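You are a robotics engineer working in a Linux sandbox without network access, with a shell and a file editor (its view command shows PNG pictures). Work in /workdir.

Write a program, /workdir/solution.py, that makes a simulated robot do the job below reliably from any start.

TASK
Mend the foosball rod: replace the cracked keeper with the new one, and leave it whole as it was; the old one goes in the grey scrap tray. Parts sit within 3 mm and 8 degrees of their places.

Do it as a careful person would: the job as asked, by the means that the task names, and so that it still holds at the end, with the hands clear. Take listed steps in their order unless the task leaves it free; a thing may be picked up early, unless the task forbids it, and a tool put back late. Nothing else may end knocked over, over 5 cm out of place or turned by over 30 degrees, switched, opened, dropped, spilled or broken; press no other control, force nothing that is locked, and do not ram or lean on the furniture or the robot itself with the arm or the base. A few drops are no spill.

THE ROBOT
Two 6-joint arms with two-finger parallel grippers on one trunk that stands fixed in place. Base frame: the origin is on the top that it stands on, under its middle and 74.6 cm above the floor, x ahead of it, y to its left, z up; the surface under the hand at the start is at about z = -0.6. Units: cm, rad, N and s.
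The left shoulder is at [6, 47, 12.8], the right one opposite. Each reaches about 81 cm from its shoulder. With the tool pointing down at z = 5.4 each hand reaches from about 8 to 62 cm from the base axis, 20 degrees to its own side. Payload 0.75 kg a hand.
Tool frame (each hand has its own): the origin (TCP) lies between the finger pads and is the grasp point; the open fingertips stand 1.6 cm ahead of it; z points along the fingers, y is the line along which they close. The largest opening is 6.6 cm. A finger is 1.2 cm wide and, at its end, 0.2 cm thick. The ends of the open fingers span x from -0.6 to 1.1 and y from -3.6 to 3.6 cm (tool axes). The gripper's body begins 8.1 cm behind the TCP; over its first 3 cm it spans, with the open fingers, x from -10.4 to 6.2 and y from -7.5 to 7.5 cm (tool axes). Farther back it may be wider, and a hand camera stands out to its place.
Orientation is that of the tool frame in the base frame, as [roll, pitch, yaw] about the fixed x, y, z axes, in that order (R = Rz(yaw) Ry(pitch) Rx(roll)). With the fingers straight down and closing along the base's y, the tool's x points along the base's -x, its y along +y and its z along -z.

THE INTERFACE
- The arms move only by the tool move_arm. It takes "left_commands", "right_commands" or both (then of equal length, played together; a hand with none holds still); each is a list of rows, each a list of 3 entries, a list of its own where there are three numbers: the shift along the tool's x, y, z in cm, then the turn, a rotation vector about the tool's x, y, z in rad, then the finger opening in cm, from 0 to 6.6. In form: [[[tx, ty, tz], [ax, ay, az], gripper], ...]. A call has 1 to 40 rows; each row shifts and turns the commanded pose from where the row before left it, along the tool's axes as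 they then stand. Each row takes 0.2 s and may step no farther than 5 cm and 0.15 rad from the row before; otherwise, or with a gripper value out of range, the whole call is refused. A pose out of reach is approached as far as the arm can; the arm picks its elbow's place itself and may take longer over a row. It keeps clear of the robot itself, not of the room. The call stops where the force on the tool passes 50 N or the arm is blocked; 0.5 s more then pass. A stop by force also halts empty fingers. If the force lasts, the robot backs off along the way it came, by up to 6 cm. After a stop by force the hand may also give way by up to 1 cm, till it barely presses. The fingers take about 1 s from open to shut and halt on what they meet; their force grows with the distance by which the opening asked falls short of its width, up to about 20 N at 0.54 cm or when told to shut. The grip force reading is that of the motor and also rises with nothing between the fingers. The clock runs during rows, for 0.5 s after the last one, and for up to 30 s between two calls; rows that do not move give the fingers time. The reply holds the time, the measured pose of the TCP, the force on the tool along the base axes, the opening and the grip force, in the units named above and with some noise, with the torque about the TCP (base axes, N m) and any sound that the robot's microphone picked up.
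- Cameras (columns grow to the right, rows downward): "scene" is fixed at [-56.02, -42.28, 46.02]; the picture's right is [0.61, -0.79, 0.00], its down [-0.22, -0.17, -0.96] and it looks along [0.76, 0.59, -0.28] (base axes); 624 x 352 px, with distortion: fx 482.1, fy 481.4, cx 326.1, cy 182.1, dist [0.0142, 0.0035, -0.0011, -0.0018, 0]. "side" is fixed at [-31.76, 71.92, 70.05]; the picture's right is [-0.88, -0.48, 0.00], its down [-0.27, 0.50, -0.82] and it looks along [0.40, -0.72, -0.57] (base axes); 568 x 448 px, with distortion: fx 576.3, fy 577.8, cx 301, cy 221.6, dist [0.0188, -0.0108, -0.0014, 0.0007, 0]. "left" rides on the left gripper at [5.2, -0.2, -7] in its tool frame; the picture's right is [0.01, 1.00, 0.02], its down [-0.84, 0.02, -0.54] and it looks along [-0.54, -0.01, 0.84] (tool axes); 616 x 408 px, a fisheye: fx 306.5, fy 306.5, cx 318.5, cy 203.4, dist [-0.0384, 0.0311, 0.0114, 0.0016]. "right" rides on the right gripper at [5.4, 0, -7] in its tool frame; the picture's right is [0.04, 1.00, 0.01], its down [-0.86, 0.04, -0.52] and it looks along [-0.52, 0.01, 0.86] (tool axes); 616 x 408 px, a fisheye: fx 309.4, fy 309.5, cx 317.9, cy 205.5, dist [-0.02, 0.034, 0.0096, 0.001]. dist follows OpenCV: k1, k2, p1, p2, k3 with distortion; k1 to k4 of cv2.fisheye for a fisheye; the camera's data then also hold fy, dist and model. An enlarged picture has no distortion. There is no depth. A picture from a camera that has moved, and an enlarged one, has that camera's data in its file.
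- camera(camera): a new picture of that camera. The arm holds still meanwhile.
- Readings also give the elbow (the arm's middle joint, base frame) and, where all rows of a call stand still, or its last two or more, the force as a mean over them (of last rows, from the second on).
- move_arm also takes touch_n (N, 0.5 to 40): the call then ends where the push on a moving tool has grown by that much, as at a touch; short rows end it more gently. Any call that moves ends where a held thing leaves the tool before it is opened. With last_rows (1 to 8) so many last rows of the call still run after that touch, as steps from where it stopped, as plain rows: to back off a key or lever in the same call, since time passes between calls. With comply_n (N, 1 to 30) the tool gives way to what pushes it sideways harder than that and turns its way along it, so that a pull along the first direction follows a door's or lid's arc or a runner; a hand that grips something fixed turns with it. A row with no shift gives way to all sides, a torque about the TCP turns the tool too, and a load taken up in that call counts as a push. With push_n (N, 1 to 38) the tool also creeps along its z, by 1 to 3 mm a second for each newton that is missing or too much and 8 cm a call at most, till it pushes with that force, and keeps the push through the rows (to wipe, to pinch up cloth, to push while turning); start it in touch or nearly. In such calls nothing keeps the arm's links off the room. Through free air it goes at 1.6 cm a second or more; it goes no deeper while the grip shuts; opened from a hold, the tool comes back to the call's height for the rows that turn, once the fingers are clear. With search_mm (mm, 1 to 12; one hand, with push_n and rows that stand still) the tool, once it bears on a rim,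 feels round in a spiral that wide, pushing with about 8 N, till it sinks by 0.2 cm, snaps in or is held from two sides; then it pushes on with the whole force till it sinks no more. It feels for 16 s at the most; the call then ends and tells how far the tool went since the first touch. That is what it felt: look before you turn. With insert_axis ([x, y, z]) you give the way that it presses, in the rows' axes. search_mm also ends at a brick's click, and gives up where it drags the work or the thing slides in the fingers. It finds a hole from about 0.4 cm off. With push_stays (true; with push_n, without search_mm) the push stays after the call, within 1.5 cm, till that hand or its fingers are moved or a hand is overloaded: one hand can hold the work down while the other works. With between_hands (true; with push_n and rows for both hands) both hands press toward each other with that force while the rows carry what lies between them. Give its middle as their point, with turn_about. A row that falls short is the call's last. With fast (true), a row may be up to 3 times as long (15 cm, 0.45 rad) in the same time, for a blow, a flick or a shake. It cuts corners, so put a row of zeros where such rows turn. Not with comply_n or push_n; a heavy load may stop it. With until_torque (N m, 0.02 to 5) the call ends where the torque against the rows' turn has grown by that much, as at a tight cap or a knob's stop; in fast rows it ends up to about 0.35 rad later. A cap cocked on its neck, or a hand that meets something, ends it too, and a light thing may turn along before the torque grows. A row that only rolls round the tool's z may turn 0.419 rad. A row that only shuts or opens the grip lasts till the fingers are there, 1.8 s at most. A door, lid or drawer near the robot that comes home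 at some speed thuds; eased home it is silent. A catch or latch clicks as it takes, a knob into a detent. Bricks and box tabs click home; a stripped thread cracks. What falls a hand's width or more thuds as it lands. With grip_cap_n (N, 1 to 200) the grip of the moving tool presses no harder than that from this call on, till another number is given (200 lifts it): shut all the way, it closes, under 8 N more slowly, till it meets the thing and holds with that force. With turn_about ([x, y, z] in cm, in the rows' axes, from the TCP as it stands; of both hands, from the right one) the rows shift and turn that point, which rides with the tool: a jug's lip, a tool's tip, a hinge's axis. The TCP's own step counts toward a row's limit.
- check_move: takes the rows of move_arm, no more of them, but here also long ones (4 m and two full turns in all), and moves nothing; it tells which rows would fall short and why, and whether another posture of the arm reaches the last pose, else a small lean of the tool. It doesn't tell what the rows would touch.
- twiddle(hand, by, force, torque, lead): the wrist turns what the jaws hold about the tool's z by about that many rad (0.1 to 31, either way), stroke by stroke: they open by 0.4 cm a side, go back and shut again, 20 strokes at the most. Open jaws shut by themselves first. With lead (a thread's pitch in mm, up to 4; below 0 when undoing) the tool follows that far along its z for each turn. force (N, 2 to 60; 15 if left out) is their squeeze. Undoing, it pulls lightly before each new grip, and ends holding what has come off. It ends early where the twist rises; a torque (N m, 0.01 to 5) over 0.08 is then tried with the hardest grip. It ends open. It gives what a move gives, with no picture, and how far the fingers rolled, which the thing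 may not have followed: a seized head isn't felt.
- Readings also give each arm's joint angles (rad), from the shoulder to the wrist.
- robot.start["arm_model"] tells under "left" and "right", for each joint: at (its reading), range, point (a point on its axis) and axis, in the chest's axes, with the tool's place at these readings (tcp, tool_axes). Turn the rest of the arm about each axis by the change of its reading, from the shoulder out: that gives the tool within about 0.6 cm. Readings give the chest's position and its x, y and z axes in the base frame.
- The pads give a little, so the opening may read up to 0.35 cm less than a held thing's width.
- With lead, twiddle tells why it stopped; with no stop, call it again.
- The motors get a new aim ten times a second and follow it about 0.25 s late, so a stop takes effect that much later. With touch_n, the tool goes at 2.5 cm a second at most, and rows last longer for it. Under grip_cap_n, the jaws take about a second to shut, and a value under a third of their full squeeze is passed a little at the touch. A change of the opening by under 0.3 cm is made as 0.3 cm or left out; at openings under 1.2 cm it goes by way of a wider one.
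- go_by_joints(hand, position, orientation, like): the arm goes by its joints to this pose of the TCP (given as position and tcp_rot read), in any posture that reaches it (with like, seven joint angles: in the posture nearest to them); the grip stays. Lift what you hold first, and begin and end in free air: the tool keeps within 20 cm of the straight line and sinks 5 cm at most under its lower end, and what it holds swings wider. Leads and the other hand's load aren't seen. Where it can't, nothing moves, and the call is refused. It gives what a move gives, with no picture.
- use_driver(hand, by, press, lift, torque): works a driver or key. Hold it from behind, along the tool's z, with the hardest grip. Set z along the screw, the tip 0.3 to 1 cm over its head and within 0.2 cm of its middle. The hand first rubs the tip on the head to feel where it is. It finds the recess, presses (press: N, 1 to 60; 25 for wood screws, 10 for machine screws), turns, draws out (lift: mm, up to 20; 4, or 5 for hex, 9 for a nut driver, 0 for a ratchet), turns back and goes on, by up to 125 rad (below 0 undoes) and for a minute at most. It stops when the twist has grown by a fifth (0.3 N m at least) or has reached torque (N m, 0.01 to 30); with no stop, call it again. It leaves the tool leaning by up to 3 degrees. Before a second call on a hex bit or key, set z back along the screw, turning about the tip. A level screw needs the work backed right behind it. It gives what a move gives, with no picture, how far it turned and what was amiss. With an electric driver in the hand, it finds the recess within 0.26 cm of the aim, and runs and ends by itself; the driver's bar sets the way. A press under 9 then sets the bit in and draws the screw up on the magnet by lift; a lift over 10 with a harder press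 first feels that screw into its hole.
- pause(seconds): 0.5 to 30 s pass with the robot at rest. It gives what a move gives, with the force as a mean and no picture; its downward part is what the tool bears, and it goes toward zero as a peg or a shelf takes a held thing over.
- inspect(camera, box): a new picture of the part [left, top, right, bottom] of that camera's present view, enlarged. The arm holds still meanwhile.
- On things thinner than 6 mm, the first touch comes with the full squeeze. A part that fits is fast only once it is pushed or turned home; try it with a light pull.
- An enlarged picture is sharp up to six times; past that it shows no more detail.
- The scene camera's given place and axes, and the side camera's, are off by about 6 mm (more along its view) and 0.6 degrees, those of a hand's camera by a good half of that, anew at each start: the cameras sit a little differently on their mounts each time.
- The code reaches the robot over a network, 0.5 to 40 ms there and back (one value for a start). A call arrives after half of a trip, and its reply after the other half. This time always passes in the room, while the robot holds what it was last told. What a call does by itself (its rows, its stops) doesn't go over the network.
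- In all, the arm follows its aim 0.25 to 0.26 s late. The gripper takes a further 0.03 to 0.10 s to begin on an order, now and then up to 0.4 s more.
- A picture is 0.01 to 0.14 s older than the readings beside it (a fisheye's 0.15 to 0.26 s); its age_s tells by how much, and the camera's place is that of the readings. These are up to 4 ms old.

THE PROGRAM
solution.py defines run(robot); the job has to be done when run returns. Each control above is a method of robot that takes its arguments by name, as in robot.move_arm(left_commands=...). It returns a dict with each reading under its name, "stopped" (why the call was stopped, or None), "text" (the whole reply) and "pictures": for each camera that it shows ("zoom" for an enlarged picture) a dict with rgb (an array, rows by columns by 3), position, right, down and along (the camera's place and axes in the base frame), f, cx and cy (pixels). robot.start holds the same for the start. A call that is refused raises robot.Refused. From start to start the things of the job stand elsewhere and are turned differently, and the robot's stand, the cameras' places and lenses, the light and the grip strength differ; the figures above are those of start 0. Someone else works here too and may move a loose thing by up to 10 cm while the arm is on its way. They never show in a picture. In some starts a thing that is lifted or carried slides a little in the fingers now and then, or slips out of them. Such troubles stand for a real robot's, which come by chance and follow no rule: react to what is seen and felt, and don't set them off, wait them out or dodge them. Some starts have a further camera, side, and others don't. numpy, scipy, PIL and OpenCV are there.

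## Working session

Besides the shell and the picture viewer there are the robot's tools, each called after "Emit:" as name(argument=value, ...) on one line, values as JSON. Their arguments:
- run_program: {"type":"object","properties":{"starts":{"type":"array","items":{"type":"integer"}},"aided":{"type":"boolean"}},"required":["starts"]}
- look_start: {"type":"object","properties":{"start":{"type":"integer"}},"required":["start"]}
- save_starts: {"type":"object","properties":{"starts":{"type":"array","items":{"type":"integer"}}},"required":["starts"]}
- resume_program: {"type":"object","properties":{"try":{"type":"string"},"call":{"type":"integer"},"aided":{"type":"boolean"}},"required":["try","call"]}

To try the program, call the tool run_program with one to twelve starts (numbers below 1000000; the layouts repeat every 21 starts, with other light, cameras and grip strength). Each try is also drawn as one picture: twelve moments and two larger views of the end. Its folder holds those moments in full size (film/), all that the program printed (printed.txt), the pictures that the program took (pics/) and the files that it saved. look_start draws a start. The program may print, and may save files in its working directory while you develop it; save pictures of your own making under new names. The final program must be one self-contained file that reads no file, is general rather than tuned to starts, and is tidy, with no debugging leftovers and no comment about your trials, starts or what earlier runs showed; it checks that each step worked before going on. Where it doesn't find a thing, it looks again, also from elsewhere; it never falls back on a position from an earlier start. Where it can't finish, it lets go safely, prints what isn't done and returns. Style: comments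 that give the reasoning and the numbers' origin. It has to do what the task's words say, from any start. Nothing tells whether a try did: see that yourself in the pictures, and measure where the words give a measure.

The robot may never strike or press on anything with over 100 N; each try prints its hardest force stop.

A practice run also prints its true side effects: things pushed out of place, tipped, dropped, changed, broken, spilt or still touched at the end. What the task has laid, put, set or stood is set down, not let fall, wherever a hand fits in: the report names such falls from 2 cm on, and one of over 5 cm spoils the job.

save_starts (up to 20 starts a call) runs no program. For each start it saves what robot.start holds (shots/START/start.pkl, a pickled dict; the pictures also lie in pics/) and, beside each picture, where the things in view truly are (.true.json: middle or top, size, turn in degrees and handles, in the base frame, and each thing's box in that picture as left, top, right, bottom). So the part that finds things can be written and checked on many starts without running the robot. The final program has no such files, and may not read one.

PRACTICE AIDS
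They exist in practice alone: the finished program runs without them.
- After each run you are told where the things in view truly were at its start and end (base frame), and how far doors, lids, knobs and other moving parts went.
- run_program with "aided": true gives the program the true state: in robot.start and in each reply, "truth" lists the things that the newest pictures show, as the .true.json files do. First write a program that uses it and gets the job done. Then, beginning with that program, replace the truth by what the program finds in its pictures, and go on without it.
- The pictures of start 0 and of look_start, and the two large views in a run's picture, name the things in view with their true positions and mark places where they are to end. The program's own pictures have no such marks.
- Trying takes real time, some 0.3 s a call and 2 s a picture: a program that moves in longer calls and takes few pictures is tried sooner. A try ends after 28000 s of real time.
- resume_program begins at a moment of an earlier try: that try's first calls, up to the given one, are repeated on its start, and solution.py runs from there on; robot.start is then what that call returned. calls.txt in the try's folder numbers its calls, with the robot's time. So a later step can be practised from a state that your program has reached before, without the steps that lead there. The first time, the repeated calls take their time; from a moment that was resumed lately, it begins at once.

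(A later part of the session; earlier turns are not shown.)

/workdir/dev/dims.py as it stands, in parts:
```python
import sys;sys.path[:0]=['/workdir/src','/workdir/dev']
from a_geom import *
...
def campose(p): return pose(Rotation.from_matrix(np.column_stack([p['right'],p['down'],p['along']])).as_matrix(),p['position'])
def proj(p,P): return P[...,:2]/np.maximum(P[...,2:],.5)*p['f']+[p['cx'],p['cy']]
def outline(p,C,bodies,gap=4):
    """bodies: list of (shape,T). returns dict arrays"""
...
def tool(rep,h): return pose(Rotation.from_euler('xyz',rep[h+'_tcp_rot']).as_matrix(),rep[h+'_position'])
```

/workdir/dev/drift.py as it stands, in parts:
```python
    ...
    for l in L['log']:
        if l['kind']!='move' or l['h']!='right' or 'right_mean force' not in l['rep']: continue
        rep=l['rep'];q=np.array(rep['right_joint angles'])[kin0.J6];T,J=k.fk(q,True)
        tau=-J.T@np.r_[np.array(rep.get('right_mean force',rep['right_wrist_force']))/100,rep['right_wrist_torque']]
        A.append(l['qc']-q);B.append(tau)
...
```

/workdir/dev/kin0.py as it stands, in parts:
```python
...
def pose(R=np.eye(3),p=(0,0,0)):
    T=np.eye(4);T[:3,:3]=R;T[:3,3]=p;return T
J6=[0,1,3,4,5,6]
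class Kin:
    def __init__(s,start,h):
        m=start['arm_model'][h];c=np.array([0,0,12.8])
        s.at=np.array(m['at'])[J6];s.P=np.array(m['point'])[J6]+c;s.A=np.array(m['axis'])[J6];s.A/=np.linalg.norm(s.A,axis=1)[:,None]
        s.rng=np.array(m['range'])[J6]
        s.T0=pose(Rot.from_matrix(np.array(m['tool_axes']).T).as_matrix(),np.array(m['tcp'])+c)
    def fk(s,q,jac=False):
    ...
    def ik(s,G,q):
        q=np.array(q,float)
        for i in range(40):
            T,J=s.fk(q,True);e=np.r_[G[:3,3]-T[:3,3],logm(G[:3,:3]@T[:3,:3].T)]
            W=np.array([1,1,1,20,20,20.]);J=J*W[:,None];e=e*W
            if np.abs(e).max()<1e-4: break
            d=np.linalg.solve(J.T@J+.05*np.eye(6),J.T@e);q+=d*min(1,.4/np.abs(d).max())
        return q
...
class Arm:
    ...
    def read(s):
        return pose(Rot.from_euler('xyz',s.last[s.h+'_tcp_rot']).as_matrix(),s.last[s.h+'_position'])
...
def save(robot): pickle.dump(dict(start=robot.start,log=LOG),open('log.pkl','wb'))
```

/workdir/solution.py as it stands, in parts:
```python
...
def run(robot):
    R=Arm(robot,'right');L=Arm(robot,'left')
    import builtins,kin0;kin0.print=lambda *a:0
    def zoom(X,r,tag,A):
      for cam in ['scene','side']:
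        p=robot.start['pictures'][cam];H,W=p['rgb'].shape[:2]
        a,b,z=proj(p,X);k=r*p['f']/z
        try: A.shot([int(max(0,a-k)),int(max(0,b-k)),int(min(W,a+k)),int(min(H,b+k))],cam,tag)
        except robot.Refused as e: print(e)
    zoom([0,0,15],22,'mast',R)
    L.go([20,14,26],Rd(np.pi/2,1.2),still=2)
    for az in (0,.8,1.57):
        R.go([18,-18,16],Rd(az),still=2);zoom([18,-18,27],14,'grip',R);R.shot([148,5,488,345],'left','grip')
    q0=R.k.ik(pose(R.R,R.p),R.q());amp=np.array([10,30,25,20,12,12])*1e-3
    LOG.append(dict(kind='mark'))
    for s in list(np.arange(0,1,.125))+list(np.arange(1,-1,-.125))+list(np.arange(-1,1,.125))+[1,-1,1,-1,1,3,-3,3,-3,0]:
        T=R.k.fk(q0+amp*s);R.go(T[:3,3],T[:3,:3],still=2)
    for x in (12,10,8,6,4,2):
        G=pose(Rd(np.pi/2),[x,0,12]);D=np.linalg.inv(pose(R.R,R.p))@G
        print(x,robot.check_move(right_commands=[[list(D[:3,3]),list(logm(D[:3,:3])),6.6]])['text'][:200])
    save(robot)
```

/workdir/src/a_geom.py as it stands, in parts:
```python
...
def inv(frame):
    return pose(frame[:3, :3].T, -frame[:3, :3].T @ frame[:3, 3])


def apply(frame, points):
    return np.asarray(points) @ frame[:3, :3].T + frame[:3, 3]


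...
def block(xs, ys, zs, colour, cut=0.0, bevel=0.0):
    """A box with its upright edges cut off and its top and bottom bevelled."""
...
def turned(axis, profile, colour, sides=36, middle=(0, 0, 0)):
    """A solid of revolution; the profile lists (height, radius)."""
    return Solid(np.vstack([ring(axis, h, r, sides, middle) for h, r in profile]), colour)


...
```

```bash
cd /workdir; python3 - <<'E'
import pickle,cv2,numpy as np,sys
sys.path[:0]=['dev','src']
from kin0 import *
np.set_printoptions(linewidth=200,suppress=True)
for s in (13,):
    d=pickle.load(open(f'runs/007_start{s}/log.pkl','rb'));L=d['log'];i=[l['kind'] for l in L].index('mark')
    k=Kin(d['start'],'right');q0=L[i+1]['qc']
    for n,l in enumerate(L[i+1:]):
        if n<40 and n%2: continue
        q=np.array(l['rep']['right_joint angles'])[J6];T=pose(Rot.from_euler('xyz',l['rep']['right_tcp_rot']).as_matrix(),l['rep']['right_position'])
        _,J=k.fk(q,True);tau=J.T@np.r_[np.array(l['rep']['right_mean force'])/100,l['rep']['right_wrist_torque']]
        print(((l['qc']-q0)*1e3).round(0),((q-q0)*1e3).round(0),((l['qc']-q)*1e3).round(0),tau.round(2))
    print(l['rep']['text'])
E
```

```text
[0. 0. 0. 0. 0. 0.] [  -61.   163.  -314.     9.   168. -1257.] [  61. -163.  314.   -9. -168. 1257.] [ 0.08  0.02 -1.96  0.   -1.37  0.  ]
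[2. 8. 6. 5. 3. 3.] [  -61.   161.  -302.    -0.   164. -1257.] [  64. -154.  308.    5. -161. 1260.] [ 0.04 -0.32 -2.56  0.05 -1.46  0.01]
[ 5. 15. 12. 10.  6.  6.] [  -57.   159.  -286.   -17.   155. -1252.] [  62. -144.  298.   27. -149. 1258.] [-0.13 -0.51 -2.8  -0.05 -1.6  -0.01]
[ 7. 23. 19. 15.  9.  9.] [  -54.   159.  -270.   -30.   152. -1246.] [  62. -137.  288.   45. -143. 1255.] [-0.3  -0.32 -2.4  -0.17 -1.51 -0.  ]
[10. 30. 25. 20. 12. 12.] [  -49.   159.  -253.   -47.   147. -1232.] [  59. -129.  278.   67. -135. 1244.] [-0.18 -0.24 -2.21 -0.09 -1.52  0.  ]
[ 7. 23. 19. 15.  9.  9.] [  -47.   159.  -257.   -40.   150. -1232.] [  55. -137.  275.   55. -141. 1241.] [0.11 1.43 1.7  0.05 0.15 0.  ]
[ 5. 15. 12. 10.  6.  6.] [  -52.   159.  -269.   -17.   152. -1241.] [  57. -144.  281.   27. -146. 1247.] [0.23 1.42 1.52 0.11 0.08 0.03]
[2. 8. 6. 5. 3. 3.] [  -52.   159.  -283.   -12.   157. -1243.] [  55. -152.  289.   17. -154. 1246.] [0.14 1.52 1.56 0.07 0.02 0.02]
[-0. -0.  0.  0. -0. -0.] [  -57.   159.  -295.     5.   161. -1253.] [  57. -159.  295.   -5. -161. 1253.] [0.16 1.49 1.37 0.03 0.07 0.  ]
[-2. -8. -6. -5. -3. -3.] [  -64.   159.  -307.    23.   164. -1260.] [  62. -167.  300.  -28. -167. 1257.] [0.21 1.62 1.56 0.07 0.24 0.02]
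[ -5. -15. -12. -10.  -6.  -6.] [  -70.   159.  -321.    37.   168. -1274.] [  65. -174.  308.  -47. -174. 1268.] [0.11 1.73 1.53 0.   0.03 0.04]
[ -7. -23. -19. -15.  -9.  -9.] [  -71.   159.  -342.    51.   176. -1276.] [  64. -182.  323.  -66. -185. 1267.] [0.26 1.5  1.71 0.05 0.24 0.02]
[-10. -30. -25. -20. -12. -12.] [  -77.   159.  -351.    66.   176. -1279.] [  67. -189.  326.  -86. -188. 1267.] [0.35 1.57 1.71 0.11 0.19 0.05]
[ -7. -23. -19. -15.  -9.  -9.] [  -77.   159.  -349.    56.   176. -1279.] [  70. -182.  330.  -71. -185. 1270.] [-0.15  0.2  -1.45  0.01 -1.15 -0.01]
[ -5. -15. -12. -10.  -6.  -6.] [  -75.   158.  -335.    42.   173. -1278.] [  70. -173.  322.  -52. -179. 1272.] [-0.43 -0.42 -2.87 -0.13 -1.63 -0.01]
[-2. -8. -6. -5. -3. -3.] [  -68.   158.  -328.    23.   171. -1271.] [  66. -166.  321.  -28. -174. 1268.] [-0.27 -0.54 -2.49 -0.06 -1.41 -0.01]
[ 0. -0.  0. -0. -0.  0.] [  -66.   158.  -312.    16.   166. -1269.] [  66. -158.  312.  -16. -166. 1269.] [-0.1  -0.35 -2.71  0.02 -1.51 -0.02]
[2. 8. 6. 5. 3. 3.] [  -59.   158.  -298.    -3.   159. -1253.] [  62. -151.  304.    8. -156. 1256.] [-0.22 -0.53 -2.74 -0.1  -1.5  -0.02]
[ 5. 15. 12. 10.  6.  6.] [  -56.   158.  -283.   -19.   155. -1246.] [  61. -143.  295.   29. -149. 1252.] [-0.3  -0.41 -2.6  -0.17 -1.51 -0.  ]
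[ 7. 23. 19. 15.  9.  9.] [  -52.   158.  -269.   -33.   152. -1243.] [  60. -136.  287.   48. -143. 1252.] [-0.2  -0.44 -2.4  -0.15 -1.5  -0.03]
[10. 30. 25. 20. 12. 12.] [  -49.   158.  -255.   -47.   148. -1229.] [  59. -128.  280.   67. -136. 1241.] [-0.12 -0.25 -2.37 -0.13 -1.47 -0.  ]
[-10. -30. -25. -20. -12. -12.] [  -73.   159.  -352.    61.   178. -1279.] [  63. -189.  327.  -81. -190. 1267.] [ 0.21  1.48  1.46  0.06 -0.    0.04]
[10. 30. 25. 20. 12. 12.] [  -47.   156.  -255.   -51.   148. -1232.] [  57. -126.  280.   71. -136. 1244.] [-0.21 -0.27 -2.32 -0.21 -1.28 -0.05]
[-10. -30. -25. -20. -12. -12.] [  -78.   159.  -354.    68.   180. -1283.] [  68. -189.  329.  -88. -192. 1271.] [ 0.19  1.57  1.57 -0.01  0.04  0.03]
[10. 30. 25. 20. 12. 12.] [  -49.   156.  -253.   -47.   150. -1232.] [  59. -126.  278.   67. -138. 1244.] [-0.13 -0.47 -2.59 -0.11 -1.32 -0.01]
[30. 90. 75. 60. 36. 36.] [  -24.   156.  -155.  -161.   122. -1171.] [  54.  -66.  230.  221.  -86. 1207.] [ 0.05 -0.6  -2.09 -0.18 -0.88 -0.03]
[-30. -90. -75. -60. -36. -36.] [ -119.   154.  -473.   185.   215. -1328.] [  89. -244.  398. -245. -251. 1292.] [ 0.31  1.15  2.18 -0.13  0.79  0.02]
[30. 90. 75. 60. 36. 36.] [  -21.   149.  -157.  -162.   120. -1162.] [  51.  -59.  232.  222.  -84. 1198.] [-0.06 -0.8  -1.32 -0.16 -0.18 -0.02]
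[-30. -90. -75. -60. -36. -36.] [ -115.   154.  -471.   178.   213. -1325.] [  85. -244.  396. -238. -249. 1289.] [ 0.45  1.06  2.14 -0.03  0.83  0.02]
[ 0.  0. -0. -0.  0.  0.] [  -63.   151.  -307.    10.   164. -1260.] [  63. -151.  307.  -10. -164. 1260.] [-0.32 -0.57 -2.37 -0.15 -1.16 -0.02]
clock: 73.7
left_position: [20.0, 14.02, 26.57]
left_tcp_rot: [3.105, 1.209, 1.536]
left_wrist_force: [-0.5, -1.9, 2.9]
left_mean force: [-0.35, -1.38, 3.11]
left_wrist_torque: [0.06, -0.1, 0.18]
left_finger_gap: 6.6
left_grip_force: 0.1
left_joint angles: [0.798, -0.489, 0.0, 2.346, 1.344, 0.731, -1.614]
left_elbow: [-0.21, 53.29, 42.07]
right_position: [21.92, -14.08, 19.9]
right_tcp_rot: [-3.135, -0.01, 2.766]
right_wrist_force: [3.5, 6.2, 3.9]
right_mean force: [3.82, 5.73, 3.42]
right_wrist_torque: [-0.17, 0.11, 0.02]
right_finger_gap: 6.6
right_grip_force: 0.0
right_joint angles: [1.115, 0.03, 0.0, 1.632, 0.01, 1.487, 1.489]
right_elbow: [8.99, -40.79, 42.6]
right joints allow a turn about the tool's z of: [1.571, -4.538]
chest position: [-0.01, -0.01, 12.8]
chest axes: [[1.0, 0.0, 0.0], [0.0, 1.0, 0.0], [0.0, 0.0, 1.0]]
```

```bash
cd /workdir; python3 - <<'E'
import pickle,cv2,numpy as np,sys
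sys.path[:0]=['dev','src']
from kin0 import *
np.set_printoptions(linewidth=200,suppress=True)
for s in (13,18):
    d=pickle.load(open(f'runs/007_start{s}/log.pkl','rb'));L=d['log'];i=[l['kind'] for l in L].index('mark')
    for l in L[:i]:
        if l['kind']=='move': print(l['h'],l['cmd'][:3,3],l['rep'][l['h']+'_position'],l['rep'][l['h']+'_joint angles'],[x for x in l['rep']['text'].split('\n') if 'reach' in x or 'stop' in x])
E
```

```text
left [20. 14. 26.] [20.0, 14.01, 26.6] [0.798, -0.489, 0.0, 2.346, 1.344, 0.731, -1.614] []
right [ 18. -18.  16.] [22.03, -13.93, 19.75] [1.117, 0.04, 0.0, 1.625, 0.005, 1.491, 3.023] ['right hand out of reach, approached as far as the arm can: row 16 (row 16: joint 6 at its end (1 is at the shoulder); short by 0.4 cm and 0.07 rad)']
right [ 18. -18.  16.] [21.99, -13.92, 19.74] [1.117, 0.042, 0.0, 1.625, 0.005, 1.491, 2.267] []
right [ 18. -18.  16.] [21.97, -13.88, 19.72] [1.117, 0.042, 0.0, 1.625, 0.009, 1.491, 1.492] []
left [20. 14. 26.] [19.95, 14.09, 26.6] [0.799, -0.494, 0.0, 2.347, 1.34, 0.726, -1.618] []
right [ 18. -18.  16.] [17.97, -17.97, 15.75] [1.182, -0.11, 0.0, 1.936, -0.003, 1.328, -1.955] []
right [ 18. -18.  16.] [17.94, -17.97, 15.8] [1.182, -0.115, 0.0, 1.939, -0.002, 1.323, -2.756] []
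right [ 18. -18.  16.] [17.95, -17.98, 15.8] [1.182, -0.115, 0.0, 1.939, -0.002, 1.323, -3.06] ['right hand out of reach, approached as far as the arm can: row 3 (row 3: joint 6 at its end (1 is at the shoulder); short by 0.1 cm and 0.087 rad)']
```

```bash
cd /workdir; python3 - <<'E'
s=open('solution.py').read()
s=s.replace("for az in (0,.8,1.57):","for az in (-2.4,-1.57,-.8):")
s=s[:s.index("    for x in (12,10")]+"    save(robot)\n"
open('solution.py','w').write(s)
E
```

```text
(no output)
```

Emit:
run_program(starts=[13,18], aided=true)

```text
start 13: the program ran to its end; ended at 72 s after 65 calls; force stops 0; side effects: none; picture: runs/008_start13/film.png
truly, at the start (base frame, cm): new keeper middle [22.0, -4.3, 6.0], turned -19.0 degrees; yellow lock pin middle [11.8, -1.3, 9.4], turned -99.0 degrees; black end bumper middle [10.9, -13.9, 9.4], turned 81.0 degrees; cracked keeper middle [12.8, -1.5, 7.3], turned -99.0 degrees; grey scrap tray top [0.1, 18.4, -0.1], turned -95.0 degrees; leaflet middle [40.6, -11.0, 12.7], turned -103.0 degrees; grey scrap tray middle [0.1, 18.4, 1.3], turned -95.0 degrees; figure holder middle [-4.8, -11.8, 1.1], turned -101.0 degrees
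truly, at the end (base frame, cm): new keeper middle [22.0, -4.3, 6.0], turned -19.0 degrees; yellow lock pin middle [11.8, -1.3, 9.4], turned -99.0 degrees; black end bumper middle [10.9, -13.9, 9.4], turned 81.0 degrees; cracked keeper middle [12.8, -1.5, 7.3], turned -99.0 degrees; grey scrap tray top [0.1, 18.4, -0.1], turned -95.0 degrees; leaflet middle [40.6, -11.0, 12.7], turned -103.0 degrees; figure holder middle [-4.8, -11.8, 1.1], turned -101.0 degrees; grey scrap tray middle [0.1, 18.4, 1.3], turned -95.0 degrees

start 18: the program ran to its end; ended at 70 s after 65 calls; force stops 0; side effects: none; picture: runs/008_start18/film.png
truly, at the start (base frame, cm): new keeper middle [26.8, -0.7, 6.1], turned 169.0 degrees; yellow lock pin middle [18.8, -0.4, 9.5], turned -89.0 degrees; black end bumper middle [20.0, -13.0, 9.5], turned 91.0 degrees; cracked keeper middle [19.7, -0.4, 7.4], turned -89.0 degrees; grey scrap tray top [3.7, 17.4, -0.1], turned -99.0 degrees; leaflet middle [45.6, 7.5, 12.8], turned -97.0 degrees; figure holder middle [5.1, -17.9, 1.2], turned -66.0 degrees; grey scrap tray middle [3.7, 17.4, 1.2], turned -99.0 degrees
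truly, at the end (base frame, cm): new keeper middle [26.8, -0.7, 6.1], turned 169.0 degrees; yellow lock pin middle [18.8, -0.4, 9.5], turned -89.0 degrees; black end bumper middle [20.0, -13.0, 9.5], turned 91.0 degrees; cracked keeper middle [19.7, -0.4, 7.4], turned -89.0 degrees; grey scrap tray top [3.7, 17.4, -0.1], turned -99.0 degrees; figure holder middle [5.1, -17.9, 1.2], turned -66.0 degrees; grey scrap tray middle [3.7, 17.4, 1.2], turned -99.0 degrees; leaflet middle [45.6, 7.5, 12.8], turned -97.0 degrees
```

```bash
cd /workdir; cat > dev/plot.py <<'E'
import cv2,numpy as np
def panel(series,title='',W=300,H=220):
    im=np.full((H,W,3),255,np.uint8);xs=np.concatenate([s[0] for s in series]);ys=np.concatenate([s[1] for s in series])
    x0,x1,y0,y1=xs.min(),xs.max()+1e-9,ys.min(),ys.max()+1e-9
    for s,c in zip(series,[(200,0,0),(0,0,220),(0,150,0),(0,0,0),(200,0,200),(0,160,200)]*9):
        p=np.c_[10+(np.array(s[0])-x0)/(x1-x0)*(W-20),H-10-(np.array(s[1])-y0)/(y1-y0)*(H-35)].astype(np.int32)
        cv2.polylines(im,[p],False,c,1,cv2.LINE_AA)
        for a in p: cv2.circle(im,tuple(map(int,a)),1,c,-1)
    cv2.putText(im,f'{title} x {x0:.3g}..{x1:.3g} y {y0:.3g}..{y1:.3g}',(3,13),0,.4,(0,0,0),1,cv2.LINE_AA);im[0]=im[:,0]=128;return im
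E
python3 - <<'E'
import pickle,cv2,numpy as np,sys
sys.path[:0]=['dev','src']
from kin0 import *
from plot import *
np.set_printoptions(linewidth=200,suppress=True)
S=[]
for s in (13,18):
    d=pickle.load(open(f'runs/008_start{s}/log.pkl','rb'));L=d['log'];i=[l['kind'] for l in L].index('mark')
    k=Kin(d['start'],'right');q0=L[i+1]['qc'];A=[];B=[];C=[];TT=[]
    for n,l in enumerate(L[i+1:]):
        q=np.array(l['rep']['right_joint angles'])[J6];T=pose(Rot.from_euler('xyz',l['rep']['right_tcp_rot']).as_matrix(),l['rep']['right_position'])
        _,J=k.fk(q,True);tau=J.T@np.r_[np.array(l['rep']['right_mean force'])/100,l['rep']['right_wrist_torque']]
        A.append(l['qc']-q0);B.append(q-q0);C.append(k.ik(T,q)-q0);TT.append(tau)
    A,B,C=[np.array(x)*1e3 for x in (A,B,C)];S.append((A,B,C,np.array(TT)));print((B-C).mean(0).round(1),(B-C).std(0).round(2));print((A-C)[40:].round(1))
t=[panel([(A[:45,j],C[:45,j]) for A,B,C,_ in S],f'q{j}') for j in range(6)]+[panel([((A-C)[:,j],T[:,j]) for A,B,C,T in S],f'tau{j}') for j in (1,2)]
cv2.imwrite('pics/m.png',np.vstack([np.hstack(t[:4]),np.hstack(t[4:])]))
E
```

```text
[ 0.1  0.4  0.   0.2 -0.1  0.1] [0.75 0.89 0.8  0.79 0.88 0.98]
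[[  1.2  16.    3.2   4.6   4.5   3.1]
 [ -6.5  -8.7 -12.9   1.4  -1.4  -7.4]
 [  0.   16.4   3.3   7.    7.4  -2.7]
 [ -1.7 -10.2 -11.9  -2.   -2.7   0.1]
 [  0.8  19.6   1.8   5.3   4.2   0.5]
 [  3.2  17.1   4.9   3.1   5.7   3.9]
 [ -5.1  -9.9  -6.7   4.1  -4.3  -7.9]
 [  0.8  10.9   7.6   3.6   6.8   1.3]
 [ -3.9  -9.7 -13.1   0.9  -4.5  -4.2]
 [ -0.4  14.4   1.5   3.8   4.9  -4.4]]
[-0.2  0.2 -0.   0.2 -0.1 -0.4] [0.84 0.72 0.98 0.95 0.91 0.95]
[[ -2.9  19.1  -1.1   3.3   8.5  -2.6]
 [ -9.1 -11.6  -7.4   0.2  -6.8  -6.7]
 [ -2.6  16.7   2.2   7.3   9.   -5.4]
 [ -3.4 -12.9 -10.6   4.    1.6  -4.9]
 [ -5.4  16.6   4.4   8.5   5.3 -10.6]
 [ -5.3  16.8   6.9   8.2   6.9  -7.5]
 [ -2.9  -9.9 -11.   -0.8  -4.6  -3. ]
 [  4.4  17.5   3.1   4.4   6.6   0.5]
 [ -1.5 -13.3  -7.4   0.9  -1.1  -4.1]
 [ -2.6  13.1   3.3   6.4  10.   -9.2]]
```

View /workdir/pics/m.png

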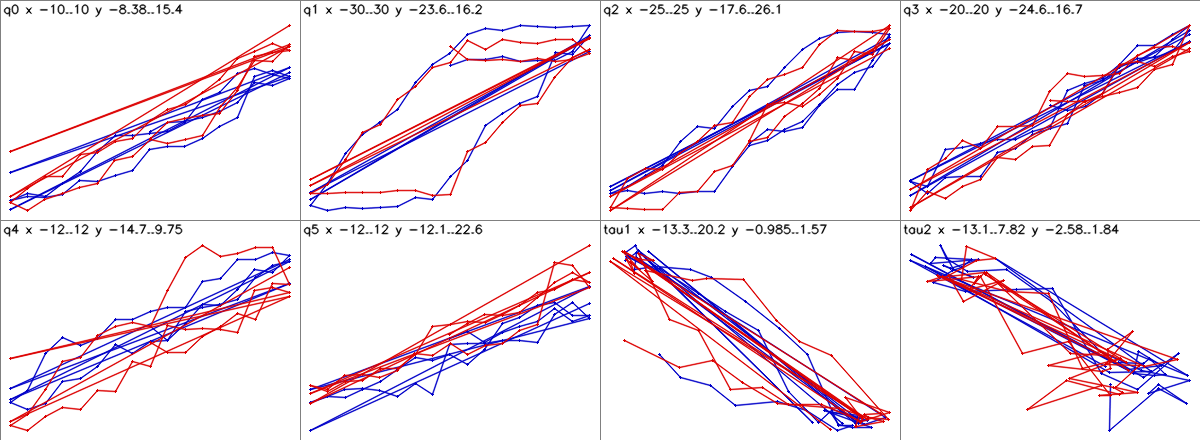

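```bash
cd /workdir; cat > dev/gripview.py <<'E'
import pickle,cv2,numpy as np,sys
sys.path[:0]=['dev','src']
from dims import *
def wire(im,p,C,T,solids,col=(0,255,0)):
    for s in solids:
        for e in s.edges:
            a=proj(p,apply(inv(C)@T,e[:2]));cv2.line(im,tuple(a[0].astype(int)),tuple(a[1].astype(int)),col,1,cv2.LINE_AA)
G=[block((-3.2,3.2),(-7.5,7.5),(-11.1,-8.1),None),block((-10.4,-3),(-2.5,2.5),(-15,-9),None),block((3,6.5),(-1.5,1.5),(-10,-7),None)]
if __name__=='__main__':
  d=pickle.load(open(f'runs/008_start13/log.pkl','rb'));t=[]
  for l in d['log']:
    if l['kind']=='pic' and l['tag']=='grip':
        p=l['pic'];im=(255*(p['rgb'][:,:,::-1]/255.)**.6).astype(np.uint8);C=campose(p);T=tool(l['rep'],'right');wire(im,p,C,T,G)
        u=proj(p,apply(inv(C)@T,[0,0,-11.]));k=p['f']/apply(inv(C)@T,[0,0,-11.])[2]
        M=np.array([[1,0,0],[0,1,0]],float)*(14/k);M[:,2]=np.array([200,200])-u*14/k
        t.append(cv2.warpAffine(im,M,(400,400)))
  cv2.imwrite('pics/m.png',np.vstack([np.hstack(t[i::3]) for i in (0,2)]))
E
python3 dev/gripview.py
```

```text
(no output)
```

View /workdir/pics/m.png

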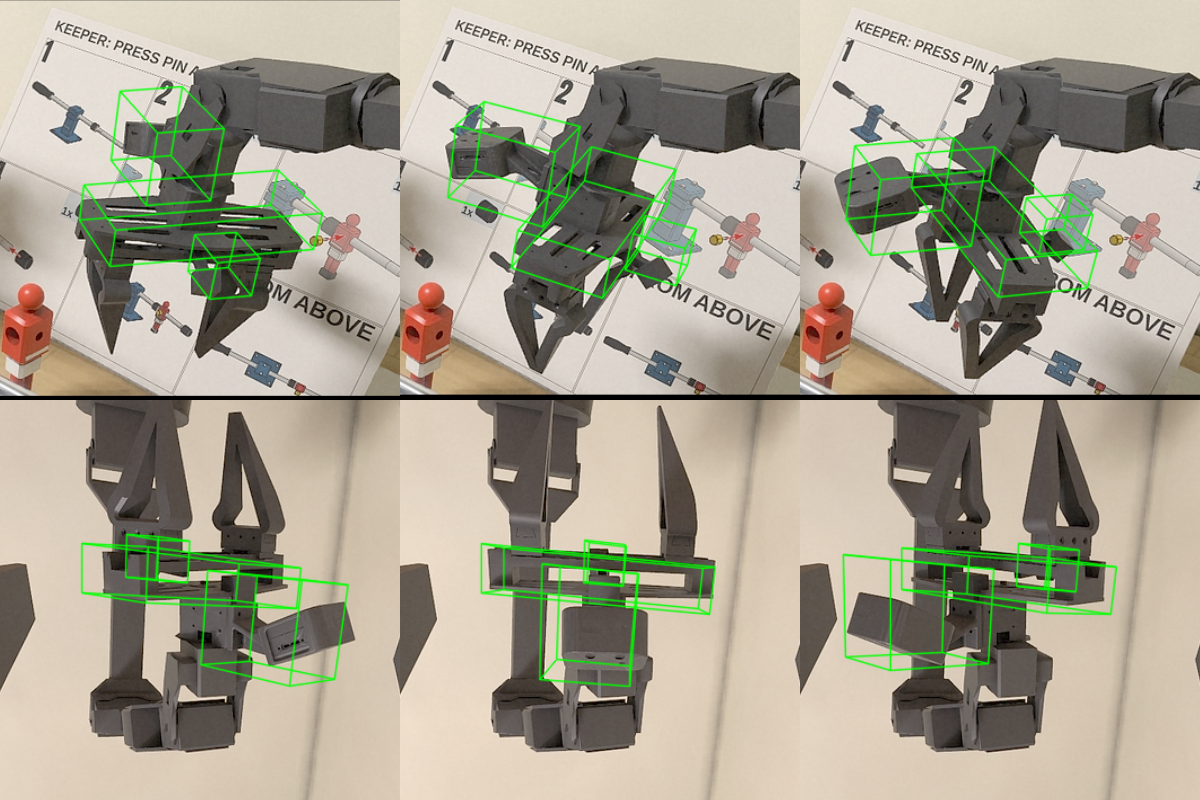

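```bash
cd /workdir; cat > /tmp/m.py <<'E'
import sys;sys.path[:0]=['dev','src']
from gripview import *
M_=[turned(Z,[(0,5),(8,5)],None,8),turned(Z,[(8,2),(40,2)],None,4)]
t=[]
for s in (0,2,5,7,12,13):
  d=pickle.load(open(f'shots/{s}/start.pkl','rb'))
  for c in ('scene','side'):
        p=dict(d['pictures'][c]);C=campose(p);P=apply(inv(C),[0,0,19.]);u=proj(p,P);k=8/(p['f']/P[2])
        M=np.array([[1,0,0],[0,1,0]],float)*k;M[:,2]=np.array([100,200])-u*k
        im=cv2.warpAffine((255*(p['rgb'][:,:,::-1]/255.)**.7).astype(np.uint8),M,(200,400));p['f']*=k;p['cx']=p['cx']*k+M[0,2];p['cy']=p['cy']*k+M[1,2]
        wire(im,p,C,np.eye(4),M_);t.append(im)
cv2.imwrite('pics/m.png',np.vstack([np.hstack(t[i::2]) for i in (0,1)]))
E
python3 /tmp/m.py
```

```text
(no output)
```

View /workdir/pics/m.png

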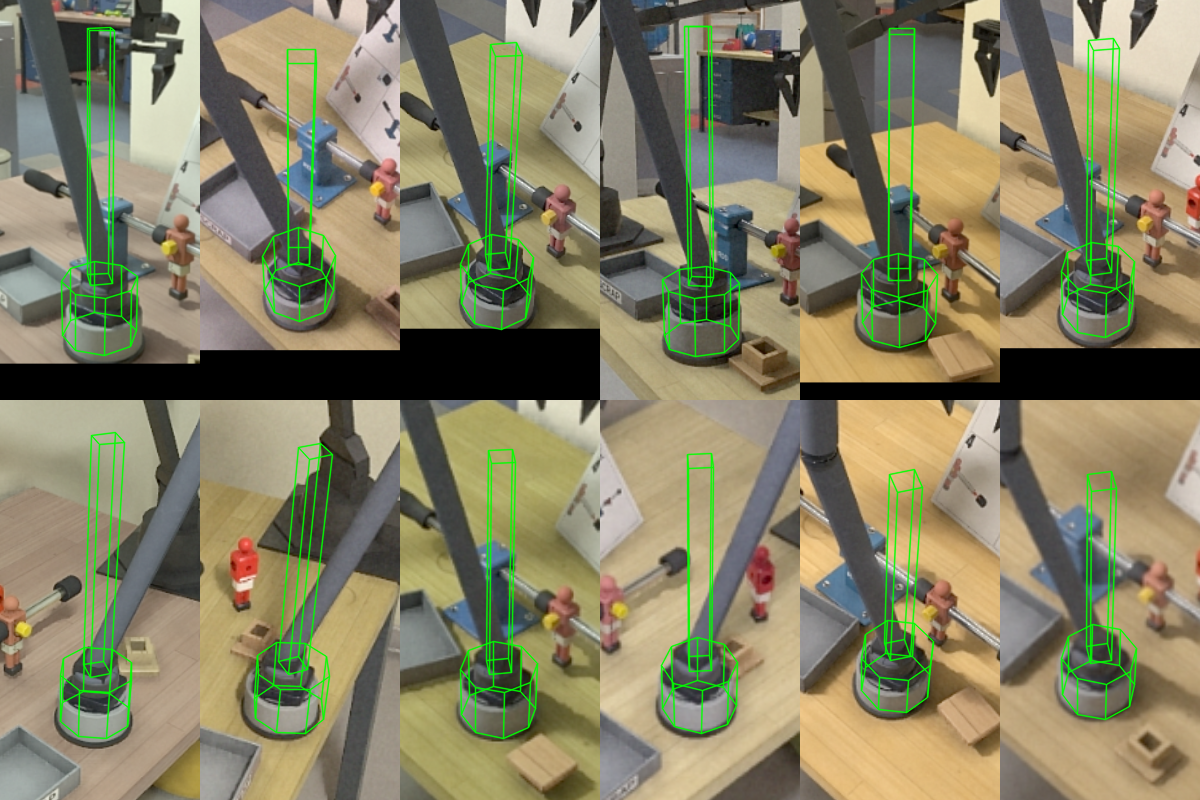

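```bash
cd /workdir; mkdir -p old; cp src/a_geom.py old/a_geom.py; sed -i "s#'/workdir/src','/workdir/dev'#'/workdir/old','/workdir/dev'#" dev/dims.py
cat > src/a_geom.py <<'E'
import functools
import itertools
from types import SimpleNamespace

import cv2
import numpy as np
from scipy.spatial import ConvexHull
from scipy.spatial.transform import Rotation

X, Y, Z = np.eye(3)
DEG = np.pi / 180


# ---------------------------------------------------------------------------
# Poses are 4 x 4 matrices; small motions are 6-vectors (shift in cm, turn in
# rad). These helpers also take stacks of them.
# ---------------------------------------------------------------------------

def pose(axes=np.eye(3), place=(0, 0, 0)):
    result = np.zeros(np.broadcast_shapes(np.shape(axes)[:-2], np.shape(place)[:-1]) + (4, 4))
    result[..., :3, :3], result[..., :3, 3], result[..., 3, 3] = axes, place, 1
    return result


def shift(place):
    return pose(place=place)


def spin(vector):
    axes = Rotation.from_rotvec(np.array(vector, float).reshape(-1, 3)).as_matrix()
    return pose(axes.reshape(np.shape(vector) + (3,)))


def inv(frame):
    return np.linalg.inv(frame)


def apply(frame, points):
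    return np.atleast_2d(points) @ frame[..., :3, :3].swapaxes(-1, -2) + frame[..., None, :3, 3]


def nudged(frame, motion):
    """The frame after a motion given in its own axes."""
    return frame @ shift(motion[..., :3]) @ spin(motion[..., 3:])


def offset(frame, other):
    """The motion, in the frame's own axes, that takes it to the other."""
    step = inv(frame) @ other
    turn = Rotation.from_matrix(step[..., :3, :3].reshape(-1, 3, 3)).as_rotvec()
    return np.concatenate([step[..., :3, 3], turn.reshape(step.shape[:-2] + (3,))], axis=-1)


def adjoint(frame):
    """Maps a small motion in the frame's axes to the same motion in its parent's."""
    result = np.zeros((6, 6))
    result[:3, :3] = result[3:, 3:] = frame[:3, :3]
    result[:3, 3:] = np.cross(frame[:3, 3], frame[:3, :3].T).T
    return result


def length(vectors):
    return np.sqrt(np.einsum("...i,...i", vectors, vectors))


def unit(vectors):
    return vectors / (length(vectors)[..., None] + 1e-12)


# ---------------------------------------------------------------------------
# Shapes: unions of convex solids. Their edges are matched to the pictures, and
# the arms keep clear of them.
# ---------------------------------------------------------------------------

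BOUNDS = unit(np.array([d for d in itertools.product((-1., 0., 1.), repeat=3) if any(d)]))


class Solid:
    """The convex hull of some points, in one colour (None: it isn't matched)."""

    def __init__(self, points, colour=None):
        hull = ConvexHull(points)
        self.colour = colour
        self.corners = hull.points[hull.vertices]
        self.middle = (self.corners.min(0) + self.corners.max(0)) / 2
        self.radius = length(self.corners - self.middle).max()
        self.bounds = (self.corners @ BOUNDS.T).max(0)
        self.planes = np.unique(hull.equations.round(6), axis=0)
        face, side = np.nonzero(hull.neighbors > np.arange(len(hull.neighbors))[:, None])
        # An edge is its two ends and the normals of the two faces that meet there.
        edges = np.stack([hull.points[hull.simplices[face, (side + 1) % 3]],
                          hull.points[hull.simplices[face, (side + 2) % 3]],
                          hull.equations[face, :3],
                          hull.equations[hull.neighbors[face, side], :3]], axis=1)
        self.edges = edges[length(edges[:, 2] - edges[:, 3]) > 1e-4]

    def entry(self, eye, rays):
        """How far each unit ray from the eye runs before it enters (inf: it misses)."""
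        result = np.full(len(rays), np.inf)
        way = self.middle - eye
        near = way @ way - (rays @ way) ** 2 < self.radius ** 2
        if near.any():
            # Shrunk by 0.04 mm, so that a solid doesn't hide its own outline.
            height = self.planes[:, :3] @ eye + self.planes[:, 3] + 0.004
            rate = rays[near] @ self.planes[:, :3].T + 1e-12
            first = np.where(rate < 0, -height / rate, -np.inf).max(1)
            last = np.where(rate > 0, -height / rate, np.inf).min(1)
            result[near] = np.where((first < last) & (first > 0), first, np.inf)
        return result

    def distance(self, points):
        """A lower bound on the points' distance from the solid; below 0 inside."""
        return (points @ BOUNDS.T - self.bounds).max(-1)


def block(xs, ys, zs, colour=None, cut=0.0, bevel=0.0):
    """A box with its upright edges cut off and its top and bottom bevelled."""
    points = []
    for z, inset in (zs[0], bevel), (zs[0] + bevel, 0), (zs[1] - bevel, 0), (zs[1], bevel):
        corner = max(cut - 0.59 * inset, 0)  # 0.59 = 2 - sqrt(2), for a cut at 45 degrees
        for x, sx in (xs[0] + inset, 1), (xs[1] - inset, -1):
            for y, sy in (ys[0] + inset, 1), (ys[1] - inset, -1):
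                points += [(x + sx * corner, y, z), (x, y + sy * corner, z)]
    return Solid(points, colour)


def ring(axis, height, radius, sides=36, middle=(0, 0, 0)):
    angles = np.arange(sides)[:, None] * 2 * np.pi / sides
    across = np.cos(angles) * np.roll(axis, 1) + np.sin(angles) * np.roll(axis, 2)
    return np.asarray(middle) + height * axis + radius * across


def turned(axis, profile, colour=None, sides=36, middle=(0, 0, 0)):
    """A solid of revolution; the profile lists (height, radius)."""
    return Solid(np.vstack([ring(axis, h, r, sides, middle) for h, r in profile]), colour)


def ball(middle, radius, colour):
    angles = np.linspace(0.1, np.pi - 0.1, 14)
    return turned(Z, zip(radius * np.cos(angles), radius * np.sin(angles)), colour, 24, middle)


def rim(points, normal):
    """A closed line on a face, such as a hole's mouth, in the form of edges."""
    normals = np.tile(normal, (len(points), 1))
    return np.stack([points, np.roll(points, 1, axis=0), normals, normals], axis=1)


class Shape:
    def __init__(self, solids, rims=()):
        self.solids = solids
        drawn = [s for s in solids if s.colour]
        self.edges = np.concatenate([np.zeros((0, 4, 3))] + [s.edges for s in drawn] + list(rims))
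        self.colours = np.array([s.colour for s in drawn for _ in s.edges]
                                + [PLAIN for line in rims for _ in line], int)
        self.middles = np.array([s.middle for s in drawn for _ in s.edges]
                                + [line[:, 0].mean(0) for line in rims for _ in line])
        # Facets of round parts meet at under 20 degrees and draw no line; rims do.
        bend = length(self.edges[:, 2] - self.edges[:, 3])
        self.sharp = (bend > 20 * DEG) | (bend == 0)
        self.corners = np.vstack([s.corners for s in solids])

    @functools.cached_property
    def skin(self):
        """Points along all edges, about 1 cm apart, to test for clearance."""
        points = np.vstack([np.linspace(a, b, 2 + int(length(a - b)))
                            for solid in self.solids for a, b in solid.edges[:, :2]])
        points = points[np.argsort(-length(points - points.mean(0)))]
        return points[np.unique((points / 0.8).round(), axis=0, return_index=True)[1]]
E
cat > src/b_things.py <<'E'
# ---------------------------------------------------------------------------
# The things. Sizes are in cm, measured on enlarged pictures from several sides.
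# The stand's frame lies on the rod's axis in the middle of the keeper's seat,
# with x toward the bumper, y the way the pin goes in, and z up.
# ---------------------------------------------------------------------------

PLAIN, RED, FADED, YELLOW, BLUE, BLACK, PALE = range(1, 8)
TABLE = -10.0
ROD_END = 13.5


def keeper_shape(shirt):
    """Origin in the middle of the bore, which runs along x; z points to the head."""
    return Shape(
        [block((-1.8, 1.8), (-1.4, 1.4), (-2.65, 1.95), shirt, 0.3, 0.3),
         turned(Z, [(1.95, 0.6), (2.6, 0.6)], shirt, 24),
         ball((0, 0, 3.34), 1.15, shirt),
         block((-1.4, 1.4), (-1.05, 1.05), (-4.6, -2.68), PALE, 0.3, 0.25),
         turned(Z, [(-7.25, 0.62), (-4.6, 0.62)], shirt, 24, (-0.55, 0, 0)),
         turned(Z, [(-7.25, 0.62), (-4.6, 0.62)], shirt, 24, (0.55, 0, 0)),
         block((-1.2, 1.2), (-1.0, 1.0), (-8.65, -7.25), BLACK, 0.2, 0.2)],
        [rim(ring(X, side * 1.8, 0.84), side * X) for side in (-1, 1)]
        + [rim(ring(Y, side * 1.4, 0.43), side * Y) for side in (-1, 1)])


def tray_shape(size):
    """Origin on the table under its middle; x runs along it."""
    x, y, z, wall = size * np.array([8.6, 6.05, 3.55, 0.3])
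    return Shape([block((-x, x), sorted((s * y, s * (y - wall))), (0, z), PALE) for s in (-1, 1)]
                 + [block(sorted((s * x, s * (x - wall))), (-y, y), (0, z), PALE) for s in (-1, 1)])


@functools.lru_cache(maxsize=None)
def hand_shape(gap):
    """The gripper in tool axes. Only the fingers' ends are matched to pictures."""
    def finger(side, sections, colour=None):
        return Solid([(x, side * (gap / 2 + y), z) for z, xs, ys in sections
                      for x in xs for y in ys], colour)
    tip = (1.6, (-0.17, 0.87), (0.0, 0.1))
    waist = (-2.4, (-1.6, 2.33), (0.4, 0.8))
    root = [(-6.0, (-2.8, 3.1), (0.4, 2.4)), (-8.1, (-2.2, 2.2), (0.4, 2.4))]
    return Shape([finger(side, [tip, waist], BLACK) for side in (-1, 1)]
                 + [finger(side, [waist] + root) for side in (-1, 1)]
                 + [block((-2.8, 2.8), (-7.5, 7.5), (-11.3, -8.1)),  # rail
                    block((-10.4, -3), (-2.4, 2.4), (-15, -9.8)),  # housing on its back
                    block((3, 6.2), (-1.2, 1.2), (-9.5, -7.6)),  # camera
                    block((-3, 3), (-3, 3), (-22.5, -11.3))])  # motors, up to the wrist


STAND = Shape([
    block((-19.85, -9.48), (-5.0, 5.0), (-9.6, -9.19), BLUE, 0.3, 0.2),  # plate
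    block((-16.5, -12.83), (-1.8, 1.8), (-9.5, -1.65), BLUE, 0.3, 0.3),  # column
    block((-16.85, -12.48), (-2.6, 2.6), (-1.95, -0.1), BLUE, 0.3, 0.3),  # clamp
    block((-16.85, -12.48), (-2.6, 2.6), (0.1, 1.95), BLUE, 0.3, 0.3),
    turned(X, [(-4.6, 1.29), (-4.4, 1.49), (-2.03, 1.49), (-1.83, 1.29)], BLACK),  # collar
    turned(X, [(-24, 0.79), (ROD_END, 0.79)]),  # the rod mirrors the room and has no sure edge
    turned(X, [(-34, 1.9), (-23, 1.9)], sides=12)])  # handle
# The pin's origin is in the middle of its head, the bumper's in its own middle;
# both go home along their own -x, as the keeper does.
PIN = Shape([turned(X, [(-0.8, 0.84), (-0.69, 0.95), (0.69, 0.95), (0.8, 0.84)], YELLOW, 8),
             turned(X, [(-3.5, 0.35), (-0.8, 0.35)], None, 24)])
BUMPER = Shape([turned(X, [(-1.69, 1.59), (1.44, 1.59), (1.69, 1.34)], BLACK)])
SHAPES = {"old": keeper_shape(FADED), "new": keeper_shape(RED), "pin": PIN, "bumper": BUMPER}
SEATS = {"old": pose(), "new": pose(), "bumper": shift((12.56, 0, 0)),
         "pin": shift((0, -2.32, 0)) @ spin(-90 * DEG * Z)}
# The robot's own post, in the base frame: foot, hub, and a pole that leans back.
POST = Shape([turned(Z, [(-1, 5.2), (6.5, 4.8)], sides=12),
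              turned(Z, [(6.5, 3.2), (10.5, 2.6)], sides=12)]
             + [Solid(np.vstack([ring(Z, z, 2.2, 12, (-0.38 * (z - 9), 0, 0))
                                 for z in (low, low + 5)])) for low in range(9, 44, 5)])
FOREARM = Shape([block((-3.4, 3.4), (-3.4, 3.4), (0, 12)), block((-2, 2), (-2, 2), (12, 32))])
E
cat > src/c_world.py <<'E'
# ---------------------------------------------------------------------------
# What is known of the room: a tree of frames under one Kalman filter.
# ---------------------------------------------------------------------------

HANDS = ("left", "right")
JOINTS = [0, 1, 3, 4, 5, 6]  # the third of the seven listed angles is no joint on this arm


def read_tool(reply, hand):
    axes = Rotation.from_euler("xyz", reply[hand + "_tcp_rot"]).as_matrix()
    return pose(axes, reply[hand + "_position"])


def read_camera(picture):
    axes = np.column_stack([picture["right"], picture["down"], picture["along"]])
    return pose(Rotation.from_matrix(axes).as_matrix(), picture["position"])


class Chain:
    """An arm's kinematics, for one posture or a stack of them."""

    def __init__(self, model, chest):
        self.at = np.array(model["at"])[JOINTS]
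        self.low, self.high = np.array(model["range"])[JOINTS].T
        self.points = np.array(model["point"])[JOINTS] + chest
        self.axes = unit(np.array(model["axis"])[JOINTS])
        axes = Rotation.from_matrix(np.array(model["tool_axes"]).T).as_matrix()
        self.end = pose(axes, model["tcp"] + chest)

    def forward(self, angles):
        """The tool's pose, and each joint's point and axis."""
        turns = shift(self.points) @ spin(self.axes * (angles - self.at)[..., None]) \
            @ shift(-self.points)
        links = np.stack(list(itertools.accumulate(np.moveaxis(turns, -3, 0), np.matmul)), -3)
        return (links[..., 5, :, :] @ self.end, (links @ shift(self.points))[..., :3, 3],
                (links[..., :3, :3] @ self.axes[:, :, None])[..., 0])

    def tool(self, angles):
        return self.forward(angles)[0]

    def rates(self, angles):
        """The tool's pose, and its motion in its own axes per radian of each joint."""
        tool, points, axes = self.forward(angles)
        sweep = np.cross(axes, tool[..., None, :3, 3] - points)
        both = np.concatenate([sweep @ tool[..., :3, :3], axes @ tool[..., :3, :3]], -1)
        return tool, both.swapaxes(-1, -2)

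    def solve(self, goals, seed):
        """Angles for each goal, by damped Newton steps; nan where it is out of reach."""
        angles = np.broadcast_to(seed, goals.shape[:-2] + (6,)).copy()
        lever = np.repeat([1.0, 20.0], 3)  # turns count by the hand's length
        for _ in range(30):
            tool, rates = self.rates(angles)
            miss, rates = offset(tool, goals) * lever, rates * lever[:, None]
            if np.abs(miss).max() < 1e-3:
                break
            back = rates.swapaxes(-1, -2)
            step = np.linalg.solve(back @ rates + 0.05 * np.eye(6), back @ miss[..., None])[..., 0]
            angles += step / np.maximum(np.abs(step).max(-1, keepdims=True) / 0.5, 1)
        angles = (angles + np.pi) % (2 * np.pi) - np.pi
        return np.where(length(miss)[..., None] < 0.02, angles, np.nan)

    def leeway(self, angles):
        """How far, in rad, a posture is from the joints' ends, from a stretched
        elbow and from a straight wrist, where the tool can't be steered well."""
        room = np.minimum(angles - self.low, self.high - angles).min(-1)
        return np.nan_to_num(np.min([room, angles[..., 2] - 0.3, angles[..., 4] - 0.15], 0), nan=-1)


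def spread(cm, rad):
    return np.r_[np.broadcast_to(cm, 3), np.broadcast_to(rad, 3)]


class World:
    """Each frame has a pose in its parent and six error terms in the filter.

    A hand's frame hangs on its arm's, whose terms are the offsets between the
    joints' readings and their true angles. So every picture that shows a known
    thing also calibrates the camera and the arm that took it.
    """

    def __init__(self, start):
        self.frames, self.covariance = {}, np.zeros((0, 0))
        self.chains, self.angles, self.offsets, self.mounts = {}, {}, {}, {}
        self.put("post", None, pose(), spread(0, 0), POST)
        for hand in HANDS:
            self.chains[hand] = Chain(start["arm_model"][hand], np.array(start["chest position"]))
            self.angles[hand] = np.array(start[hand + "_joint angles"])[JOINTS]
            self.offsets[hand] = np.zeros(6)
            self.mounts[hand] = inv(read_tool(start, hand)) @ read_camera(start["pictures"][hand])
            # Offsets of this size give the stated 2 to 6 degrees at the fingers.
            self.put(hand + " arm", None, pose(), [0.02, 0.025, 0.025, 0.035, 0.045, 0.035])
            self.put(hand, hand + " arm", pose(), spread(0.03, 0.002), hand_shape(6.6))
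            self.put(hand + " eye", hand, self.mounts[hand], spread(0.4, 0.007))
            self.put(hand + " forearm", None, pose(), spread(0, 0), FOREARM)
            self.follow(hand, read_tool(start, hand))
        self.fixed = [camera for camera in start["pictures"] if camera not in HANDS]
        for camera in self.fixed:  # stated: off by 6 mm, more along the view, and 0.6 degrees
            self.put(camera + " eye", None, read_camera(start["pictures"][camera]),
                     spread((0.6, 0.6, 1.2), 0.011))

    def put(self, name, parent, local, doubt, shape=None):
        """Sets a frame afresh, with these standard errors in its own axes."""
        if name not in self.frames:
            count = len(self.covariance)
            self.frames[name] = SimpleNamespace(terms=slice(count, count + 6), shape=None)
            self.covariance = np.pad(self.covariance, (0, 6))
        frame = self.frames[name]
        frame.parent, frame.local, frame.shape = parent, local, shape or frame.shape
        self.covariance[frame.terms] = self.covariance[:, frame.terms] = 0
        self.loosen(name, doubt)

    def loosen(self, name, doubt):
        terms = self.frames[name].terms
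        self.covariance[terms, terms] += np.diag(np.square(doubt))

    def trace(self, name, trial=None):
        """A frame's pose in the base frame and its motion per error term."""
        if name is None:
            return pose(), np.zeros((6, len(self.covariance)))
        frame = self.frames[name]
        above, rates = self.trace(frame.parent, trial)
        change = np.zeros(6) if trial is None else trial[frame.terms]
        if name.endswith(" arm"):
            hand = name.split()[0]
            local, own = self.chains[hand].rates(self.angles[hand] + self.offsets[hand] + change)
        else:
            local, own = nudged(frame.local, change), np.eye(6)
        rates = adjoint(inv(local)) @ rates
        rates[:, frame.terms] = own
        return above @ local, rates

    def between(self, origin, name, trial=None):
        """The same as trace, but as seen from another frame."""
        (first, first_rates), (second, rates) = self.trace(origin, trial), self.trace(name, trial)
        local = inv(first) @ second
        return local, rates - adjoint(inv(local)) @ first_rates

    def place(self, name, origin=None):
        return self.between(origin, name)[0]

    def doubt(self, name, origin):
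        rates = self.between(origin, name)[1]
        return np.sqrt(np.abs(np.diag(rates @ self.covariance @ rates.T)))

    def attach(self, name, parent):
        """From now on the frame rides with this parent."""
        frame, mapping = self.frames[name], np.eye(len(self.covariance))
        frame.local, mapping[frame.terms] = self.between(parent, name)
        frame.parent = parent
        self.covariance = mapping @ self.covariance @ mapping.T

    def accept(self, change, covariance):
        self.covariance = (covariance + covariance.T) / 2
        for name, frame in self.frames.items():
            if name.endswith(" arm"):
                self.offsets[name.split()[0]] += change[frame.terms]
            else:
                frame.local = nudged(frame.local, change[frame.terms])

    def follow(self, hand, reading):
        """Takes in a new reading of the tool, which is steadier than the joints' own."""
        chain, frame = self.chains[hand], self.frames[hand]
        angles = chain.solve(reading, self.angles[hand])
        # What the offsets don't explain (0.4 mm, 2 mrad) changes over half a radian.
        keep = np.exp(-length(angles - self.angles[hand]) / 0.5 - 0.005)
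        frame.local = nudged(pose(), keep * offset(pose(), frame.local))
        self.covariance[frame.terms] *= keep
        self.covariance[:, frame.terms] *= keep
        self.loosen(hand, spread(0.04, 0.002) * np.sqrt(1 - keep ** 2))
        self.angles[hand] = angles
        _, points, axes = chain.forward(angles + self.offsets[hand])
        back = unit(np.cross(axes[4], np.cross(points[2] - points[4], axes[4])))
        self.frames[hand + " forearm"].local = pose(
            np.column_stack([np.cross(axes[4], back), axes[4], back]), points[4])

    def bodies(self):
        return [name for name, frame in self.frames.items() if frame.shape]
E
python3 - <<'E'
import pickle,numpy as np
np.set_printoptions(precision=3,suppress=True)
d=pickle.load(open('/workdir/shots/0/start.pkl','rb'))
m=d['arm_model']['right'];print({k:np.array(v) for k,v in m.items() if k!='range'})
print({k:v for k,v in d['pictures']['right'].items() if k!='rgb'})
E
```

```text
{'at': array([ 0.915,  0.395,  0.   ,  0.887, -0.001,  1.874,  0.912]), 'point': array([[  6.  , -47.  ,  -4.8 ],
       [  6.  , -47.  ,   0.  ],
       [  6.  , -47.  ,   0.  ],
       [ 16.38, -33.5 ,  25.41],
       [ 28.07, -18.31,  31.1 ],
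       [ 33.92, -10.71,  33.95],
       [ 33.83, -10.83,  23.48]]), 'axis': array([[ 0.   ,  0.   ,  1.   ],
       [-0.793,  0.61 ,  0.   ],
       [ 0.   ,  0.   ,  0.   ],
       [-0.793,  0.61 ,  0.   ],
       [ 0.585,  0.76 ,  0.285],
       [-0.792,  0.61 , -0.001],
       [-0.008, -0.011, -1.   ]]), 'slides': array([False, False, False, False, False, False, False]), 'tcp': array([ 33.76, -10.94,  13.98]), 'tool_axes': array([[-1.   , -0.002,  0.007],
       [-0.002,  1.   , -0.011],
       [-0.007, -0.011, -1.   ]])}
{'position': array([ 28.5 , -10.87,  33.79]), 'right': array([-0.042,  0.999, -0.022]), 'down': array([0.859, 0.047, 0.509]), 'along': array([ 0.51 ,  0.002, -0.86 ]), 'f': 309.4, 'cx': 317.9, 'cy': 205.5, 'fy': 309.5, 'dist': array([-0.02 ,  0.034,  0.01 ,  0.001]), 'model': 'fisheye', 'age_s': 0.256}
```

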